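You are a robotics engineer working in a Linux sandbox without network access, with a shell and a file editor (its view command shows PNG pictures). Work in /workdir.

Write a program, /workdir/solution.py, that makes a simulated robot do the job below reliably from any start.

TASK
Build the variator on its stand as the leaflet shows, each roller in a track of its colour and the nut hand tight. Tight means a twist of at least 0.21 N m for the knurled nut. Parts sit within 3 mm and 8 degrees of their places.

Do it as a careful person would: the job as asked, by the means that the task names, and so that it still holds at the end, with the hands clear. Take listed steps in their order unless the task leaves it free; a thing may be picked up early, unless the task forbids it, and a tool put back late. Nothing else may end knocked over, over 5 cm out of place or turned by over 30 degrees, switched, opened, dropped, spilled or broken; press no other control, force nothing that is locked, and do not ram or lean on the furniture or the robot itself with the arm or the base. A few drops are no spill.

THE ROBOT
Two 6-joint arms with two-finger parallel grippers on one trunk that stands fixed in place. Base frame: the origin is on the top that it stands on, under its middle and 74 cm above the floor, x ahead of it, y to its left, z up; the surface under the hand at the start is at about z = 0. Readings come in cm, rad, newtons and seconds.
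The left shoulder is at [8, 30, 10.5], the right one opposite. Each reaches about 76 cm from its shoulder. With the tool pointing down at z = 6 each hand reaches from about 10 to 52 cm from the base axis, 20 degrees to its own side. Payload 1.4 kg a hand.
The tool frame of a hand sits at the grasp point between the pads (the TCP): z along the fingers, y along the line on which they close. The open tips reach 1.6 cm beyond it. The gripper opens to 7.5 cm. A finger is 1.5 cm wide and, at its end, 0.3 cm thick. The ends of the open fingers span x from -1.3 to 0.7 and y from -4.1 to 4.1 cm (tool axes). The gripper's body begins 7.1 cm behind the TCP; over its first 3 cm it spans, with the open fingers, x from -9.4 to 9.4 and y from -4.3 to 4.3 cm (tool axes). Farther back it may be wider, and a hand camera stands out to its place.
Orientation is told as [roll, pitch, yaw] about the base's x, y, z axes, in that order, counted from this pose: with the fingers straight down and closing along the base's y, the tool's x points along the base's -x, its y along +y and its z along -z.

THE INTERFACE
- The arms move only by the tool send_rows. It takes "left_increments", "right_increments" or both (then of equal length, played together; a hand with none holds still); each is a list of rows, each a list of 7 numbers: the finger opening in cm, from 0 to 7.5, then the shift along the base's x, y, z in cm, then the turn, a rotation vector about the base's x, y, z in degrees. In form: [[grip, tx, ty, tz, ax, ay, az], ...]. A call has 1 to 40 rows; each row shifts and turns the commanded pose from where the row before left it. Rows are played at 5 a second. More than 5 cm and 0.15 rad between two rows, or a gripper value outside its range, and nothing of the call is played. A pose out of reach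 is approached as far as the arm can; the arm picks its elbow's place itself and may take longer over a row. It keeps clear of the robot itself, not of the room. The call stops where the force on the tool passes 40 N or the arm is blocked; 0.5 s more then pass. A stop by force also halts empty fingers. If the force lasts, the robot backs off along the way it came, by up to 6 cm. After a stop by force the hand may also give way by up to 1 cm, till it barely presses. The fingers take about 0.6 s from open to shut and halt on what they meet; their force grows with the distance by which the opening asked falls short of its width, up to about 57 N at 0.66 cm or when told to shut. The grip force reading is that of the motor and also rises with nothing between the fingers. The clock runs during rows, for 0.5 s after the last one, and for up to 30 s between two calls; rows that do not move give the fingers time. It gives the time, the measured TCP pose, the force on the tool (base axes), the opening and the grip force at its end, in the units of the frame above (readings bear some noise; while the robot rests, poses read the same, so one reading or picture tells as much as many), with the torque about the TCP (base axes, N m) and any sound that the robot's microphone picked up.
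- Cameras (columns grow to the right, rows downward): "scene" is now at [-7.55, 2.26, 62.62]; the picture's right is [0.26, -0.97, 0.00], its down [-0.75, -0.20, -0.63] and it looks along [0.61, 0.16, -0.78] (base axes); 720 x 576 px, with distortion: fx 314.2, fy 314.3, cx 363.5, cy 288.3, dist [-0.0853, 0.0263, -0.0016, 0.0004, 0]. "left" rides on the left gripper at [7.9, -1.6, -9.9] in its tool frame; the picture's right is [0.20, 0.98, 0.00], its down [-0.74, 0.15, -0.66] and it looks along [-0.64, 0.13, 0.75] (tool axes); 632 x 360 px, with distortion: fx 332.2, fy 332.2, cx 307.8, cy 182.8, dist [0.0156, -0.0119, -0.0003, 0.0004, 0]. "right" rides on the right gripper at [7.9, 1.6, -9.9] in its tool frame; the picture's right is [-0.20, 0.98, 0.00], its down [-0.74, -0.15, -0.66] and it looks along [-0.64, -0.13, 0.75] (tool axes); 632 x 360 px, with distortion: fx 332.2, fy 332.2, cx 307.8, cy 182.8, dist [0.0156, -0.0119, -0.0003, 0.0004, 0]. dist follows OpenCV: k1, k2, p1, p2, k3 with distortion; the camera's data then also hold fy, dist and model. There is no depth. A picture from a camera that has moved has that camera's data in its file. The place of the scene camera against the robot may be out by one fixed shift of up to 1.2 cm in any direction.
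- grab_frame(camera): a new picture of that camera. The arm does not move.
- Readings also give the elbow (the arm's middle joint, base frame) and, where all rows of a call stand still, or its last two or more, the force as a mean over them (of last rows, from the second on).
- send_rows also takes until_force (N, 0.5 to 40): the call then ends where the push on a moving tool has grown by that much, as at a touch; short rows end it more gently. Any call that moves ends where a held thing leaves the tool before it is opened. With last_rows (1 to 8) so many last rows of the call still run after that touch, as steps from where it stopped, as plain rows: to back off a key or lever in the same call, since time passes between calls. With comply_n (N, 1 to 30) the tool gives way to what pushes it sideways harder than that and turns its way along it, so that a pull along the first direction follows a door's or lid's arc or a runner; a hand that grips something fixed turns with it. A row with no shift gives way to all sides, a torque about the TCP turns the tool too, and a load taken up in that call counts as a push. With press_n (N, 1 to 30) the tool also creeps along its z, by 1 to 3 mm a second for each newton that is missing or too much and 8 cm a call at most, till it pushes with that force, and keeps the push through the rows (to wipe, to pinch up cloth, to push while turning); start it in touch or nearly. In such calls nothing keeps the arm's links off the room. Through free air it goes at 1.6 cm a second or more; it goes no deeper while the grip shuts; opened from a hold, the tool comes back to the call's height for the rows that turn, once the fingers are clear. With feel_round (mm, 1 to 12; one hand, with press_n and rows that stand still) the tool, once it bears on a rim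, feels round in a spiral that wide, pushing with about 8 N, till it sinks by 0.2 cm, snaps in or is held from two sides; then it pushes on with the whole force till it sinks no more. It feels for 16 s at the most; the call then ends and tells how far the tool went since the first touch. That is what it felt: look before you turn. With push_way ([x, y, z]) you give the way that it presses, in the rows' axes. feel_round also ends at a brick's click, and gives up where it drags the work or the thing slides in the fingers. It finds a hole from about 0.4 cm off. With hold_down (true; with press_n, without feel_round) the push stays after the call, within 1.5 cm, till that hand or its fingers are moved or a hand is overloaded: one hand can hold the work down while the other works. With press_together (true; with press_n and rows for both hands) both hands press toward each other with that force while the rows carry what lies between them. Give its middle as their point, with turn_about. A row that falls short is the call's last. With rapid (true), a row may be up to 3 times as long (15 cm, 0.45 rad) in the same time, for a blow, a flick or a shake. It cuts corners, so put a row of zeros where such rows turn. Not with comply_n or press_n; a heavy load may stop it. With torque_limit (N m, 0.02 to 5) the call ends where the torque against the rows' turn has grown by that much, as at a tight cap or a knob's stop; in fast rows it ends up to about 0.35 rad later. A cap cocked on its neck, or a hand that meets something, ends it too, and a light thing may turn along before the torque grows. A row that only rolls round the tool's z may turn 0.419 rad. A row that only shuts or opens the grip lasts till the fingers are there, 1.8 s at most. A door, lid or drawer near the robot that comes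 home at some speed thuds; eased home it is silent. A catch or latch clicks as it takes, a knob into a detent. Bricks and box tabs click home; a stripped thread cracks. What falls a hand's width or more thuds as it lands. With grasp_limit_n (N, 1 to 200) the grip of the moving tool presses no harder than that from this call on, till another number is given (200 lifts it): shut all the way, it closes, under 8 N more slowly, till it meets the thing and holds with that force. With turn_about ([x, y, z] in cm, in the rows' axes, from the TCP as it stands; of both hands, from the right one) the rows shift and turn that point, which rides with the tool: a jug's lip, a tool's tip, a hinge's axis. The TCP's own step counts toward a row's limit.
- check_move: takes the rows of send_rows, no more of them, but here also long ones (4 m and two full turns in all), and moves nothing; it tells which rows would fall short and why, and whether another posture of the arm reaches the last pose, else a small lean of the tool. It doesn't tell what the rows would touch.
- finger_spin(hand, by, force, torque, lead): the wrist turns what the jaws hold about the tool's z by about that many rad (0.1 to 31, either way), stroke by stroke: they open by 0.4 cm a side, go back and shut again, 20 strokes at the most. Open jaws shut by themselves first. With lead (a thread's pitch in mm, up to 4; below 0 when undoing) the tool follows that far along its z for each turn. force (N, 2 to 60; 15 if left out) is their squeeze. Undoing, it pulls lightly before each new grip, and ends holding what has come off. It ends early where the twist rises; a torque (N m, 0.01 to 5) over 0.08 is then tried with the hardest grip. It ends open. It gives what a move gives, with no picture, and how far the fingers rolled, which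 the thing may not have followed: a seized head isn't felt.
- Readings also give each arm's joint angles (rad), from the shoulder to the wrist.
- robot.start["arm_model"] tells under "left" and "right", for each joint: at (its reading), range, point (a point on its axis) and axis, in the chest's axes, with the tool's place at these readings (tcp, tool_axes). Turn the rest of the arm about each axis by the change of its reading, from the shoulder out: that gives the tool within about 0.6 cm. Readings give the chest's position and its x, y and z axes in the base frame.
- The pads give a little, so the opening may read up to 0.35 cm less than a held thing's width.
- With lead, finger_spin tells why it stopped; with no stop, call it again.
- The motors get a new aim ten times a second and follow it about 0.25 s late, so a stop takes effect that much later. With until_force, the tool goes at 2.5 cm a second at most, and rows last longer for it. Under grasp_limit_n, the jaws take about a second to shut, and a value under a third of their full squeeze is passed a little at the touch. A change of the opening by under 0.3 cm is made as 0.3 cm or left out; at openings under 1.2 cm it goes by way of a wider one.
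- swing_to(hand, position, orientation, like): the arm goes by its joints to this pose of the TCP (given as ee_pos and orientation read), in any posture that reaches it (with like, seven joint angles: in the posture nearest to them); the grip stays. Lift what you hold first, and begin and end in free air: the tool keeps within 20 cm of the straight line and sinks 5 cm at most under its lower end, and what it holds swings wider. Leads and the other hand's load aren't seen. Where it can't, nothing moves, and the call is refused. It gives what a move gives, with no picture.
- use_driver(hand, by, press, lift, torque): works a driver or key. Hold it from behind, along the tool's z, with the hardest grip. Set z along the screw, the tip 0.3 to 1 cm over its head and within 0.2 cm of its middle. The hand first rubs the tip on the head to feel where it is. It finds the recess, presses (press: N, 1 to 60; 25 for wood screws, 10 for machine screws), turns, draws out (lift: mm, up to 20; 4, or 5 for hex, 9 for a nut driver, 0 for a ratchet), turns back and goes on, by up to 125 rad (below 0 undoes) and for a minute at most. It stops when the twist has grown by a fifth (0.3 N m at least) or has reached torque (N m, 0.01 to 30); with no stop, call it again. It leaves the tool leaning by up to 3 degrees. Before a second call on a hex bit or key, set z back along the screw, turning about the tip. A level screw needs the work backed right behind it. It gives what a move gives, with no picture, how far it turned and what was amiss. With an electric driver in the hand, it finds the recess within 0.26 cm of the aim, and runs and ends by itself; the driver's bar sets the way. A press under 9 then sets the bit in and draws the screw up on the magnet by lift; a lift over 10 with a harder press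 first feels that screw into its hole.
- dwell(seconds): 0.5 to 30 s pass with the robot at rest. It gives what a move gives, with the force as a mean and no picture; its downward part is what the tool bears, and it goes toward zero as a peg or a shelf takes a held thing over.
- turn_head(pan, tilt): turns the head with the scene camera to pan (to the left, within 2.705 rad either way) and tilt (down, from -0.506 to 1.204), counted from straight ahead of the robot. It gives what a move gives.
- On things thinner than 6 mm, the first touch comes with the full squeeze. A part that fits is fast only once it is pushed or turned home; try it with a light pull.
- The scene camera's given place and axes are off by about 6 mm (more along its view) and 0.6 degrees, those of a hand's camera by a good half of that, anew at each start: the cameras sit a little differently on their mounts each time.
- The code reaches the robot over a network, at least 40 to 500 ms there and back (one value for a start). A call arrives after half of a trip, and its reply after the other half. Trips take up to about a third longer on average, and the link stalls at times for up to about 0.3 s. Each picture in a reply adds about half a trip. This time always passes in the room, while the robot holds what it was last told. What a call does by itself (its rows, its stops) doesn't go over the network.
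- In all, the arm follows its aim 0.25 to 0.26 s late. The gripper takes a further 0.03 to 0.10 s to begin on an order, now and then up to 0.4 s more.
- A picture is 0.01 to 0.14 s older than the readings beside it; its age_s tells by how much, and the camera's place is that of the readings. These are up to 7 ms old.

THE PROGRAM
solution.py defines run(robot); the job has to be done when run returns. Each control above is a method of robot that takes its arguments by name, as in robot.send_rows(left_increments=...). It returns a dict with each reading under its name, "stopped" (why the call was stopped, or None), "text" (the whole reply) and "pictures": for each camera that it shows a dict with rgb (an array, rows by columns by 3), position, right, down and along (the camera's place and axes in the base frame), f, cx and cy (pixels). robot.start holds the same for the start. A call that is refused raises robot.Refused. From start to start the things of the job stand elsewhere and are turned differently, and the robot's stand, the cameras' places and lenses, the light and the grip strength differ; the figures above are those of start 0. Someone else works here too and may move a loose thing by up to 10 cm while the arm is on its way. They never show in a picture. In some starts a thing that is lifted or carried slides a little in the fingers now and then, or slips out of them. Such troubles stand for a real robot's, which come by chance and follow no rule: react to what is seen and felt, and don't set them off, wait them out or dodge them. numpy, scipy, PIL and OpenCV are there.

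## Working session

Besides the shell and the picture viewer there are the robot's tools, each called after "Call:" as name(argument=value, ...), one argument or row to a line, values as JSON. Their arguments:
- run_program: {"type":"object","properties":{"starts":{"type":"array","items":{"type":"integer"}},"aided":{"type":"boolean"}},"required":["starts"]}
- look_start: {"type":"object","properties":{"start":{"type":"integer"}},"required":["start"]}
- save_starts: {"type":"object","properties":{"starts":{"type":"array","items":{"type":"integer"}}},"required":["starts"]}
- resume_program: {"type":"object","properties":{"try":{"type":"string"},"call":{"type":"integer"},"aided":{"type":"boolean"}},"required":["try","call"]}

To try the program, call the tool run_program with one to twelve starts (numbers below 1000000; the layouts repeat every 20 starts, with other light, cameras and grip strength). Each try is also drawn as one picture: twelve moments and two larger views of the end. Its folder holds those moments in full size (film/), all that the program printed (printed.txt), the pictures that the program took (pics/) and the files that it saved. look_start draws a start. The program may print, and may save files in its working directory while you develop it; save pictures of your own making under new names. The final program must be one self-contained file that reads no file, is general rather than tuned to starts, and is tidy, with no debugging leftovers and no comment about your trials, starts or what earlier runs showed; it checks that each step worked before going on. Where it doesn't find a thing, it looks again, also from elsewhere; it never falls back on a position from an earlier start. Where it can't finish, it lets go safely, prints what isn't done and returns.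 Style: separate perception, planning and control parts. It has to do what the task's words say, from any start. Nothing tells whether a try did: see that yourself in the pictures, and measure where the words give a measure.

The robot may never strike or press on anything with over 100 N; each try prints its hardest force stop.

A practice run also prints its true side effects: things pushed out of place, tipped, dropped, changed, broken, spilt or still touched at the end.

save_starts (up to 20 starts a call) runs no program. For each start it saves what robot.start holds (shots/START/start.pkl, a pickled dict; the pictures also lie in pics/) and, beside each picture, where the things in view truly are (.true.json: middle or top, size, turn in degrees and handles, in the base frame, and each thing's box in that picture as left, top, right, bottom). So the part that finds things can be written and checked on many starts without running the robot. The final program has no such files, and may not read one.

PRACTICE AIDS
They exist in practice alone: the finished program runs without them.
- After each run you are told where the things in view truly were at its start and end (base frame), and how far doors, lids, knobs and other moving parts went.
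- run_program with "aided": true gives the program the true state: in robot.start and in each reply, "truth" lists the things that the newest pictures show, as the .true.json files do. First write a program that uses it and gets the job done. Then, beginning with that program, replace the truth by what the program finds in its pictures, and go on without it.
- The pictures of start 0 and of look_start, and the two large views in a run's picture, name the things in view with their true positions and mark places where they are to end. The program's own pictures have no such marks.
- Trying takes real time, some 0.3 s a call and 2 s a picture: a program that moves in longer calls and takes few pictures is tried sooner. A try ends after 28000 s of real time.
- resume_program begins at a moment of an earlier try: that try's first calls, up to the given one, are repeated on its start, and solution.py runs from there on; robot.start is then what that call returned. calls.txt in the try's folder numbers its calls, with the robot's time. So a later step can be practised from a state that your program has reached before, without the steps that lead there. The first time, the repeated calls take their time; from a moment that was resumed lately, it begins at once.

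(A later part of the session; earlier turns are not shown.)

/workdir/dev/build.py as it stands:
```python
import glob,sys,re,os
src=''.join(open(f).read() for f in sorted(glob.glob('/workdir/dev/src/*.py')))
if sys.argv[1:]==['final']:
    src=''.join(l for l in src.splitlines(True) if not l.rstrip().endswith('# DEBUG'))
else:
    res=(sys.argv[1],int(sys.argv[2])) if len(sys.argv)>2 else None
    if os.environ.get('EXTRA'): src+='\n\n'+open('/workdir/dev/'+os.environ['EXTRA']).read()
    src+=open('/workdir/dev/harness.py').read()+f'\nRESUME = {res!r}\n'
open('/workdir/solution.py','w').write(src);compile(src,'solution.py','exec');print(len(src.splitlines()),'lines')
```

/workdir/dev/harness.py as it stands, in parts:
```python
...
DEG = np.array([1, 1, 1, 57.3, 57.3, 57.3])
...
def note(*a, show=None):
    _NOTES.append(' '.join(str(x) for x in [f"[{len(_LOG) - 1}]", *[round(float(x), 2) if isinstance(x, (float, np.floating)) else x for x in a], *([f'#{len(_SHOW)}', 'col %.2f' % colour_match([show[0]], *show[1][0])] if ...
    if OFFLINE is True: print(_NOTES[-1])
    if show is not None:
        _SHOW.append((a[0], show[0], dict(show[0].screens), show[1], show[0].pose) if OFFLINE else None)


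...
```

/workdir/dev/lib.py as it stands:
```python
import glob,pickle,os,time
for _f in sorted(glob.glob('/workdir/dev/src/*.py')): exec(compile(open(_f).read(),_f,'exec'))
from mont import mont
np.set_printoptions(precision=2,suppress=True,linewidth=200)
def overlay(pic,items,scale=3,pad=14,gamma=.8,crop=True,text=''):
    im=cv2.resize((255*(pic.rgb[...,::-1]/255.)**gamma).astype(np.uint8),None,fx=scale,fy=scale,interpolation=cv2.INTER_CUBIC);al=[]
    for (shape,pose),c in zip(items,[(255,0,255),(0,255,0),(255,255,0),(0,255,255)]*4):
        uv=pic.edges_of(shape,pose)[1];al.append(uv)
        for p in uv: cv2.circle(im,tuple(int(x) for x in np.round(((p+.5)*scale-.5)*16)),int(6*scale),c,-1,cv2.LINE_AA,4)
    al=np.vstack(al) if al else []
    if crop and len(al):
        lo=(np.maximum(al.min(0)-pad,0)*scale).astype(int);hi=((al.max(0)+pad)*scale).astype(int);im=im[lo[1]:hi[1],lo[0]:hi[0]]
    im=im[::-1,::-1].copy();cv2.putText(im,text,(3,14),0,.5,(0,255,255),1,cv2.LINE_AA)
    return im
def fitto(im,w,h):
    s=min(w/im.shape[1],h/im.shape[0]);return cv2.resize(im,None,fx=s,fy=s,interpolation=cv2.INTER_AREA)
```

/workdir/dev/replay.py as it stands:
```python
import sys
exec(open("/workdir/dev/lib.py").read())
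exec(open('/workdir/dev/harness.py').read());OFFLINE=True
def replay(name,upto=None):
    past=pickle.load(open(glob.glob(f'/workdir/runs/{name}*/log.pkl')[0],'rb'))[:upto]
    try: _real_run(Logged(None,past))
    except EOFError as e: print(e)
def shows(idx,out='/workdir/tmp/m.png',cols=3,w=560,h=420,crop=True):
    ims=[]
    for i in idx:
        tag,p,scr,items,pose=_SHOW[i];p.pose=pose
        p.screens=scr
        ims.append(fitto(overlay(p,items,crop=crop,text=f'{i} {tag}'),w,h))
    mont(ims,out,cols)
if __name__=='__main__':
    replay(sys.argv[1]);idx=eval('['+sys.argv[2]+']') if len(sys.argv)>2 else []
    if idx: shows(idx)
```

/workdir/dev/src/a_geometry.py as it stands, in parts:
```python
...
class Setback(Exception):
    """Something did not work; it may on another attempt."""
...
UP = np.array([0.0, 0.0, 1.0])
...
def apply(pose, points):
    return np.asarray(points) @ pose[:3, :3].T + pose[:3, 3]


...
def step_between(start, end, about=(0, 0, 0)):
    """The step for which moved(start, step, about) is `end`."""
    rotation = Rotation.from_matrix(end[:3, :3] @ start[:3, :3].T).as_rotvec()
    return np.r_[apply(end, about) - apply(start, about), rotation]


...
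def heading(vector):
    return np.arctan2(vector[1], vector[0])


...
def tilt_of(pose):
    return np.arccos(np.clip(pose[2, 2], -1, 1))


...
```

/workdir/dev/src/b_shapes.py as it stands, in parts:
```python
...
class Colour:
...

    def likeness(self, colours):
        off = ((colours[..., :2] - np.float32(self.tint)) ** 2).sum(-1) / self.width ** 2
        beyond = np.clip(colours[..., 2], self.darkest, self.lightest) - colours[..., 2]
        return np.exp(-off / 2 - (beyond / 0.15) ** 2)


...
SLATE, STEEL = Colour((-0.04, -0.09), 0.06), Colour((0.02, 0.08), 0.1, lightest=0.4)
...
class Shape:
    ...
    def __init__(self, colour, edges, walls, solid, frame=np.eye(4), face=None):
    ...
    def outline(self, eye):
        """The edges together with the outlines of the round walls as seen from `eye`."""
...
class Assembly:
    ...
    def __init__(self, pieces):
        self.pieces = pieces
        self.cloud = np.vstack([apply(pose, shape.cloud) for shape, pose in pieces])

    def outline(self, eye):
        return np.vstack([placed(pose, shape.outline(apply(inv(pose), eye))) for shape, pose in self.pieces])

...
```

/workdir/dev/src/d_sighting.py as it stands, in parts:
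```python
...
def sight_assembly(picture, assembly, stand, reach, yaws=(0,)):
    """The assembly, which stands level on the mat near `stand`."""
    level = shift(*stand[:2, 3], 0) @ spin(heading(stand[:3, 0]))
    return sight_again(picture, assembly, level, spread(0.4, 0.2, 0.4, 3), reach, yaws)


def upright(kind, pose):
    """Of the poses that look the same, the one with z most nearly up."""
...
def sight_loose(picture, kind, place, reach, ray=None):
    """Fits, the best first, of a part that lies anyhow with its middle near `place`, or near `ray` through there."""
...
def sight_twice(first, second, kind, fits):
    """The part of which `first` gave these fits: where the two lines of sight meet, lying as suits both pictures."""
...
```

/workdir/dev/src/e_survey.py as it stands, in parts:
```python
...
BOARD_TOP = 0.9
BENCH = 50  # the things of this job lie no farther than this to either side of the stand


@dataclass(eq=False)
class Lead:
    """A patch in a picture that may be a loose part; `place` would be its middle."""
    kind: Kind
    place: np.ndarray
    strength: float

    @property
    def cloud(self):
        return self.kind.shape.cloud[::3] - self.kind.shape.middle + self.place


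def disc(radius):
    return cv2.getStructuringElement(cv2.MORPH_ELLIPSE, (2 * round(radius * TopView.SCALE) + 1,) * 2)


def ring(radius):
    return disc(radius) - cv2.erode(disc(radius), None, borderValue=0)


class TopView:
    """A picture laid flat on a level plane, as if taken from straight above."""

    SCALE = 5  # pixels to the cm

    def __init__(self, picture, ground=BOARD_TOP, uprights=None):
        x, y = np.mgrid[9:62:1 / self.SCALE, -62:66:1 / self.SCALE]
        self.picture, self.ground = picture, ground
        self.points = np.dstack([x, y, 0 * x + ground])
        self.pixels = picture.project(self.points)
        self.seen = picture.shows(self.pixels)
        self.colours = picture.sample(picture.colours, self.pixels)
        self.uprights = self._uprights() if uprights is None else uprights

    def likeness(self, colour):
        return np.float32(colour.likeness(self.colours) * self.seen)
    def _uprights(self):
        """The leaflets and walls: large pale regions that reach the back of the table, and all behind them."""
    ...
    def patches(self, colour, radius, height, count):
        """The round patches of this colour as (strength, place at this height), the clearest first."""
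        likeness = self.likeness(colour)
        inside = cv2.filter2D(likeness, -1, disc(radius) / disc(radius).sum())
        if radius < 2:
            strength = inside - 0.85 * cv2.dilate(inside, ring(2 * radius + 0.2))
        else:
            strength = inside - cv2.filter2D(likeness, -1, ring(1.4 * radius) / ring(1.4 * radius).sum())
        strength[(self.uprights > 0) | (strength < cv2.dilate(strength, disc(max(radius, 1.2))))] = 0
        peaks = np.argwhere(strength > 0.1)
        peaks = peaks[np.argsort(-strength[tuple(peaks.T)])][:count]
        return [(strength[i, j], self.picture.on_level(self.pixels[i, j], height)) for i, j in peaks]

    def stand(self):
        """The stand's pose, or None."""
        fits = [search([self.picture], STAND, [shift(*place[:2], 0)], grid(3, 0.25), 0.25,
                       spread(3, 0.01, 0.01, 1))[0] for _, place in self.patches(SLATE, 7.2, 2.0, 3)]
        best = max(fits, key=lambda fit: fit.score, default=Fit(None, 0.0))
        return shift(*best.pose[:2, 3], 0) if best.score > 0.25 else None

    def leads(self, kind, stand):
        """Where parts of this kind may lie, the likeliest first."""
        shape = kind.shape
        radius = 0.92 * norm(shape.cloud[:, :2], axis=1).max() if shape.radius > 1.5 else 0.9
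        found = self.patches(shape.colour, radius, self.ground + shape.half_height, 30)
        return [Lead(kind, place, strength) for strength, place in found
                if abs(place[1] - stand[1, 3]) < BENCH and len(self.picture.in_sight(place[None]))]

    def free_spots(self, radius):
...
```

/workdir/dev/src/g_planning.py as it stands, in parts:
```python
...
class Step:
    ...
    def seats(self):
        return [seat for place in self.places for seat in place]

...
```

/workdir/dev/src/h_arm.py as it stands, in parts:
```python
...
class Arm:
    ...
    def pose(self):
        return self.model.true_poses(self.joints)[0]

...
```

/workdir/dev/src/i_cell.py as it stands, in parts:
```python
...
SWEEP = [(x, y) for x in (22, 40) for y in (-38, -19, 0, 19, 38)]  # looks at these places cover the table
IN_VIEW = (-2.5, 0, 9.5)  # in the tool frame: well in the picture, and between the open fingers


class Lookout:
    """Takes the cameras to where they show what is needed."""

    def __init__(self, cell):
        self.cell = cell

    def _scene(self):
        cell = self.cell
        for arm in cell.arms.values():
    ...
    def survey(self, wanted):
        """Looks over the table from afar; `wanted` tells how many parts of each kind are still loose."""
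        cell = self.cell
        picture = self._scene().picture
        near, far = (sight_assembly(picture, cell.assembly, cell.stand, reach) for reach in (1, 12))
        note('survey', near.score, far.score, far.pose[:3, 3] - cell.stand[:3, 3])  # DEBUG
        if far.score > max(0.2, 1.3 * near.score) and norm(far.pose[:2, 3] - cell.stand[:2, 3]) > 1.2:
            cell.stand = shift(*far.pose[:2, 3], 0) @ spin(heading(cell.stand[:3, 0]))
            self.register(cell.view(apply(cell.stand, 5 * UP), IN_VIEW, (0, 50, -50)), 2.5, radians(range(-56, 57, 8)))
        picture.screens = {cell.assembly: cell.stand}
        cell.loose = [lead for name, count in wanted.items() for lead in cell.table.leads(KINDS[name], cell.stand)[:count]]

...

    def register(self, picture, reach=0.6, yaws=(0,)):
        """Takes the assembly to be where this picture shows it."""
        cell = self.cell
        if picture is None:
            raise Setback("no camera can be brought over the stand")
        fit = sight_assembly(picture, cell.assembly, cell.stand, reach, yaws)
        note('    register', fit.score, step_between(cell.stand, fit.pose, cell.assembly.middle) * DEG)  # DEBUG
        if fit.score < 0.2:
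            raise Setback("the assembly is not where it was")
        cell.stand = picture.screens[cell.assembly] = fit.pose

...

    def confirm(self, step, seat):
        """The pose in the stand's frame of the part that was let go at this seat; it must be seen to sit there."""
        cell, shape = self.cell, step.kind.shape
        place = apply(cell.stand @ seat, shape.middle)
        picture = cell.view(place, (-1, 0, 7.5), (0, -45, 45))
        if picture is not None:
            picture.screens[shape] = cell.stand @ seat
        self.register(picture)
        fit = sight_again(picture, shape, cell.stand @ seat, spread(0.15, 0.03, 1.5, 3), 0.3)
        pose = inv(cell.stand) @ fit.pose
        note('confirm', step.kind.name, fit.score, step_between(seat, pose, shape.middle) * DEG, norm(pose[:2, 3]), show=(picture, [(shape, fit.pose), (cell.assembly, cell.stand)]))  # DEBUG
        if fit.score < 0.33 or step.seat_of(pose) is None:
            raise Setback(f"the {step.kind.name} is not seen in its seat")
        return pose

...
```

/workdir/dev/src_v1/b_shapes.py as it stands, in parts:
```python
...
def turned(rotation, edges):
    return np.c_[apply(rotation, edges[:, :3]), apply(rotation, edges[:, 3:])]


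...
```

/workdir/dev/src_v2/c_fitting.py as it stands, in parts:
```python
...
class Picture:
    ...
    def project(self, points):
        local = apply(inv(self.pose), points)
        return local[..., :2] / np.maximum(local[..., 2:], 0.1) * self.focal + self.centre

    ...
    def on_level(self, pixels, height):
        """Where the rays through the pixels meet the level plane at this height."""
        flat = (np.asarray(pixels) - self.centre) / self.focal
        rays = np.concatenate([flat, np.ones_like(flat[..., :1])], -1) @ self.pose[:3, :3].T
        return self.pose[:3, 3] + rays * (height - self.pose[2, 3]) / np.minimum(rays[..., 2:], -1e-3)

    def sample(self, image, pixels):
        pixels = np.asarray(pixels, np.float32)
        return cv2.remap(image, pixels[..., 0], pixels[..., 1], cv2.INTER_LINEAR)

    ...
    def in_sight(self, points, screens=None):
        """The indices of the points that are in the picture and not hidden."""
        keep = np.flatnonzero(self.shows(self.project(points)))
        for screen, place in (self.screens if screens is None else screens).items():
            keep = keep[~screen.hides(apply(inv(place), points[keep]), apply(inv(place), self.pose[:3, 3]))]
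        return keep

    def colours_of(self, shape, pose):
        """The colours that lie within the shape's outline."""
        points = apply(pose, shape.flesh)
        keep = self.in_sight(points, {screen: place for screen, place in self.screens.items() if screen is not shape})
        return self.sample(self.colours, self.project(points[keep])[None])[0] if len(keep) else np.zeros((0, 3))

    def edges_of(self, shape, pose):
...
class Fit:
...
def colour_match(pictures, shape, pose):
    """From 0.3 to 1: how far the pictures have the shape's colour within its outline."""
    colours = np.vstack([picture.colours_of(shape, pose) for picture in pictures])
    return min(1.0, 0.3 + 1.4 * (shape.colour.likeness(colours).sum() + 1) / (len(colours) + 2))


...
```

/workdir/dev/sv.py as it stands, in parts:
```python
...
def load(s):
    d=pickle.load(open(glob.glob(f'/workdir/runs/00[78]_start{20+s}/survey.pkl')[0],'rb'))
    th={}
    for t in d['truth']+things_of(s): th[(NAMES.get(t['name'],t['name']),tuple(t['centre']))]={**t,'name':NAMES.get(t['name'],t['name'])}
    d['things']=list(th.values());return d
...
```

View /workdir/tmp/m.png

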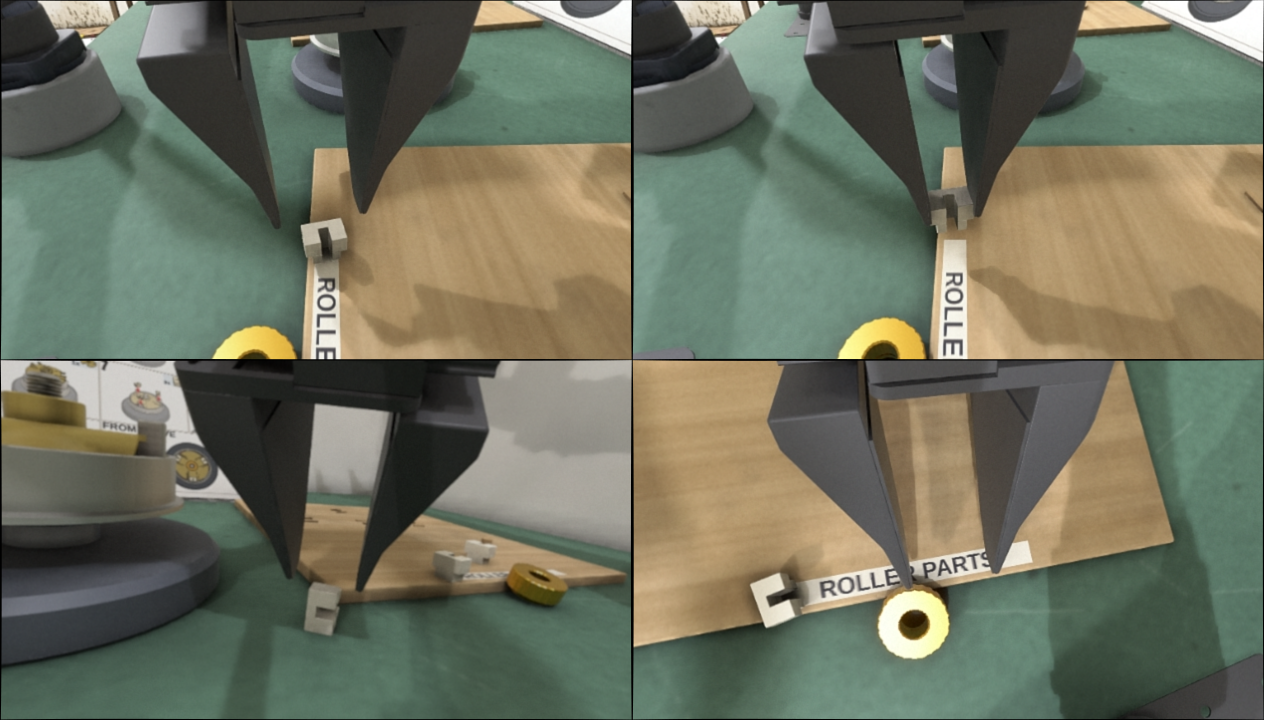

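```bash
cd /workdir/dev; cp -r src src_v3; python - <<'E'
def sub(p,*pairs):
    s=open(p).read()
    for a,b in zip(pairs[::2],pairs[1::2]):
        assert s.count(a)==1,(p,a,s.count(a));s=s.replace(a,b)
    open(p,'w').write(s)
open('ed.py','w').write('''def sub(p,*pairs):
    p='/workdir/dev/src/'+p;s=open(p).read()
    for a,b in zip(pairs[::2],pairs[1::2]):
        assert s.count(a)==1,(p,a,s.count(a));s=s.replace(a,b)
    open(p,'w').write(s)
''')
sub('src/b_shapes.py','''    def likeness(self, colours):
        off = ((colours[..., :2] - np.float32(self.tint)) ** 2).sum(-1) / self.width ** 2
        beyond = np.clip(colours[..., 2], self.darkest, self.lightest) - colours[..., 2]
''','''    def likeness(self, colours, shade=0.0):
        off = ((colours[..., :2] - np.float32(self.tint)) ** 2).sum(-1) / self.width ** 2
        beyond = np.clip(colours[..., 2], self.darkest - shade, self.lightest + shade) - colours[..., 2]
''')
sub('src/c_fitting.py','''        """The colours that lie within the shape's outline."""
        points = apply(pose, shape.flesh)
        keep = self.in_sight(points, {screen: place for screen, place in self.screens.items() if screen is not shape})
        return self.sample(self.colours, self.project(points[keep])[None])[0] if len(keep) else np.zeros((0, 3))
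''','''        """The colours that lie within the shape's outline, glare apart."""
        points = apply(pose, shape.flesh)
        keep = self.in_sight(points, {screen: place for screen, place in self.screens.items() if screen is not shape})
        columns, rows = self.project(points[keep]).round().astype(int).T
        return self.colours[rows, columns][self.rgb[rows, columns].max(1, initial=0) < 250]
''','''(shape.colour.likeness(colours).sum() + 1)''','''(shape.colour.likeness(colours, shade=0.6).sum() + 1)''')
sub('src/e_survey.py','''        inside = cv2.filter2D(likeness, -1, disc(radius) / disc(radius).sum())
        if radius < 2:
            strength = inside - 0.85 * cv2.dilate(inside, ring(2 * radius + 0.2))
        else:
            strength = inside - cv2.filter2D(likeness, -1, ring(1.4 * radius) / ring(1.4 * radius).sum())
''','''        inside = mean_over(likeness, disc(radius))
        if radius < 2:
            around = ring(2 * radius + 0.2)
            strength = inside - 0.4 * cv2.dilate(inside, around) - 1.2 * mean_over(inside, around)
        else:
            strength = inside - mean_over(likeness, ring(1.4 * radius))
''','strength > 0.1)','strength > 0.05)','''class TopView:
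''','''def mean_over(image, mask):
    return cv2.filter2D(image, -1, mask / mask.sum())


class TopView:
''','''    def leads(self, kind, stand):
        """Where parts of this kind may lie, the likeliest first."""
''','''    def leads(self, kind, stand):
        """Where parts of this kind may lie, the likeliest first."""
''','''        return [Lead(kind, place, strength) for strength, place in found
                if abs(place[1] - stand[1, 3]) < BENCH and len(self.picture.in_sight(place[None]))]
''','''        return [Lead(kind, place) for place in found
                if abs(place[1] - stand[1, 3]) < BENCH and len(self.picture.in_sight(place[None]))]
''','''    place: np.ndarray
    strength: float
''','''    place: np.ndarray
''','''        """The round patches of this colour as (strength, place at this height), the clearest first."""''',
'''        """The places, at this height, of the round patches of this colour, the clearest first."""''',
'''        return [(strength[i, j], self.picture.on_level(self.pixels[i, j], height)) for i, j in peaks]''',
'''        return [self.picture.on_level(self.pixels[i, j], height) for i, j in peaks]''',
'for _, place in self.patches(SLATE','for place in self.patches(SLATE',
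'''    def __init__(self, picture, ground=BOARD_TOP, uprights=None):
''','''    def __init__(self, picture, ground=BOARD_TOP, uprights=None):
        """The scene picture shows the `uprights` itself; for one from a hand they are given."""
''','''        self.uprights = self._uprights() if uprights is None else uprights
''','''        self.uprights = self._uprights() if uprights is None else uprights
        self.ignored = (self.uprights > 0) | (uprights is None) & (x < ARMS_SHADOW[0]) & (np.abs(y) > ARMS_SHADOW[1])
''','strength[(self.uprights > 0) | (','strength[self.ignored | (',
'''to either side of the stand
''','''to either side of the stand
ARMS_SHADOW = (16, 27)  # nearer than this x and beyond this y, the scene picture shows the parked arms
''')
s=open('src/i_cell.py').read()
a=s.index('    def register(');b=s.index('    def confirm(')
s=s[:a]+'''    def register(self, picture, reach=0.6):
        """Takes the assembly to be where this picture shows it; it may have been pushed or turned."""
        cell = self.cell
        if picture is None:
            raise Setback("no camera can be brought over the stand")
        fit = sight_assembly(picture, cell.assembly, cell.stand, reach)
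        if fit.score < 0.4:
            other = sight_assembly(picture, cell.assembly, cell.stand, 2.5, radians(range(-56, 57, 8)))
            note('    wide register', fit.score, other.score)  # DEBUG
            fit = other if other.score > 1.15 * fit.score else fit
        note('    register', fit.score, step_between(cell.stand, fit.pose, cell.assembly.middle) * DEG)  # DEBUG
        if fit.score < 0.2:
            raise Setback("the assembly is not where it was")
        cell.stand = picture.screens[cell.assembly] = fit.pose

    def find(self, step, on_assembly):
        """The pose of a part for this step. `on_assembly` says that one may have been left there.

        A clear sighting ends the search; a doubtful one is taken only if no place shows a better.
        """
        cell, kind = self.cell, step.kind
        top = np.r_[cell.stand[:2, 3], apply(step.seats[0], kind.shape.middle)[2] + 0.5]
        leads = [lead.place for lead in cell.table.leads(kind, cell.stand)[:8]]
        sweep_places = [np.r_[place, BOARD_TOP + kind.shape.half_height] for place in SWEEP]
        best, examined = Fit(None, 0.0), []
        for places, enough in (([top] * on_assembly + leads + [top], (CLEAR + DOUBTFUL) / 2), (sweep_places, DOUBTFUL)):
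            for place in places:
                if place is not top and any(norm((place - other)[:2]) < 2 for other in examined):
                    continue
                for fit in self._sightings(kind, place, place is top, examined):
                    if fit.score > CLEAR:
                        return fit.pose
                    if fit.score > best.score and all(norm(fit.pose[:3, 3] - at) > 2 for at in self.mistaken):
                        best = fit
            if best.score > enough:
                self.mistaken.append(best.pose[:3, 3])
                return best.pose
        raise Setback(f"no {kind.name} is to be seen")

    def _sightings(self, kind, place, on_top, examined):
        """Looks at the place and yields the loose parts that may lie around it, the likeliest first."""
        cell, shape = self.cell, kind.shape
        picture = cell.view(place, IN_VIEW, (-45, 45, 0, -90, 90))
        if picture is None:
            return
        if on_top:
            self.register(picture)
        view = TopView(picture, place[2] - shape.half_height, cell.table.uprights)
        near = [lead.place for lead in view.leads(kind, cell.stand) if norm(lead.place - place) < (8 if on_top else 13)]
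        fitted = [apply(cell.stand @ pose, shape.middle) for other, pose in cell.assembly.pieces if other is shape]
        found = []
        for at, reach in [(place, 3.0)] + [(at, 1.8) for at in near[:5 + len(fitted) * on_top]]:
            known = fitted + [apply(fits[0].pose, shape.middle) for fits in found if fits[0].score > CLEAR]
            if all(norm(at - other) > 1.2 for other in known):
                fits = sight_loose(picture, kind, at, reach)
                if all(norm(apply(fits[0].pose, shape.middle) - other) > 1.2 for other in known):
                    found.append(fits)
        examined += [place] + near[:5] * (not on_top)
        for fits in sorted(found, key=lambda fits: -fits[0].score)[:3]:
            note('  first', kind.name, fits[0].score, apply(fits[0].pose, shape.middle), np.degrees(tilt_of(upright(kind, fits[0].pose))), show=(picture, [(shape, fits[0].pose)]))  # DEBUG
            if fits[0].score > DOUBTFUL:
                yield self._look_again(picture, kind, fits)

    def _look_again(self, first, kind, fits):
        """The part of which `first` gave these fits, as that picture and one from another side show it."""
        cell, shape = self.cell, kind.shape
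        place = apply(fits[0].pose, shape.middle)
        rolls = sorted((-95, -45, 0, 45, 95), key=lambda roll: abs(abs(roll - first.roll) - 90))
        second = cell.view(place, IN_VIEW, [roll for roll in rolls if abs(roll - first.roll) > 30], [first.arm])
        if second is None:
            return Fit(upright(kind, fits[0].pose), 0.85 * fits[0].score)
        if norm(place[:2] - cell.stand[:2, 3]) < 7:
            stand = cell.stand
            self.register(second)
            second.pose = stand @ inv(cell.stand) @ second.pose
            second.screens = {second.gripper: stand @ inv(cell.stand) @ second.tool, cell.assembly: stand}
            cell.stand = stand
        fit = sight_twice(first, second, kind, fits)
        note('  twice', kind.name, fit.score, apply(fit.pose, shape.middle), np.degrees(tilt_of(fit.pose)), np.degrees(heading(fit.pose[:3, 0])), show=(second, [(shape, fit.pose)]))  # DEBUG
        return Fit(fit.pose, min(fit.score, fits[0].score))

'''+s[b:]
s=s.replace('''            self.register(cell.view(apply(cell.stand, 5 * UP), IN_VIEW, (0, 50, -50)), 2.5, radians(range(-56, 57, 8)))''','''            self.register(cell.view(apply(cell.stand, 5 * UP), IN_VIEW, (0, 50, -50)), 2.5)''')
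s=s.replace('''between the open fingers


class Lookout''','''between the open fingers
CLEAR, DOUBTFUL = 0.46, 0.33  # scores of a sighting


class Lookout''')
s=s.replace('''        self.cell = cell

    def _scene''','''        self.cell = cell
        self.mistaken = []  # doubtful sightings that were followed up; none is followed twice

    def _scene''')
open('src/i_cell.py','w').write(s)
E
python build.py; sed -n '/^\[5[3-6]\]/p' ../runs/014_start1/notes.txt | cut -c1-100 | head -3; python - <<'E'
import pickle,numpy as np
L=pickle.load(open('/workdir/runs/014_start1/log.pkl','rb'))
for k in range(52,57):
    n,kw,r=L[k];print(k,n,{a:(len(b) if isinstance(b,list) else b) for a,b in kw.items()},[r.get(x) for x in ('left_ee_pos','right_ee_pos')])
E
```

```text
1973 lines
[54]   first bush 0.3 [ 24.23 -33.96   2.81] 89.49 #39 col 1.00
[54]   first bush 0.16 [ 28.54 -35.38   2.62] 89.49 #40 col 0.67
[54]   first bush 0.29 [ 23.09 -32.61   2.68] 87.47 #41 col 0.65
52 grab_frame {'camera': 'right'} [None, None]
53 send_rows {'right_increments': 13} [[41.43, 30.06, 42.09], [23.81, -31.89, 11.98]]
54 grab_frame {'camera': 'right'} [None, None]
55 send_rows {'right_increments': 32} [[41.43, 30.06, 42.08], [11.4, 23.01, 14.82]]
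56 grab_frame {'camera': 'right'} [None, None]
```

```bash
cd /workdir/dev; python - <<'E'
from ed import sub
sub('i_cell.py','''        examined += [place] + near[:5] * (not on_top)
''','''        examined += [at for at in [place] + near[:5] if norm(at - place) < 6 and not on_top]
''')
E
python build.py; timeout 200 python replay.py 014_start1 2>&1 | tail -8 | cut -c1-150
```

```text
1973 lines
[33] stand left 0.58 [ 0.12  0.    0.05 -0.14 -0.04  0.  ] #27 col 1.00
[33] calibrated 7 [1.53 0.62 0.42 0.51 0.31 0.53 0.78] [-0.31 -0.12  0.72  0.13  0.24 -4.23] [ 0.26  0.4  -0.  ]
[35] survey 0.57 0.57 [ 0.14 -0.03 -0.22]
[37]   first bush 0.41 [ 37.59 -36.52   2.78] 83.63 #28 col 1.00
[39]   twice bush 0.0 [ 37.66 -36.56   2.75] 83.26 -15.27 #29 col 1.00
[39]   first bush 0.31 [ 26.89 -27.96   2.79] 81.72 #30 col 1.00
[39]   first bush 0.25 [ 38.39 -30.59   2.17] 88.03 #31 col 0.55
replay differs at 41: grab_frame vs send_rows
```

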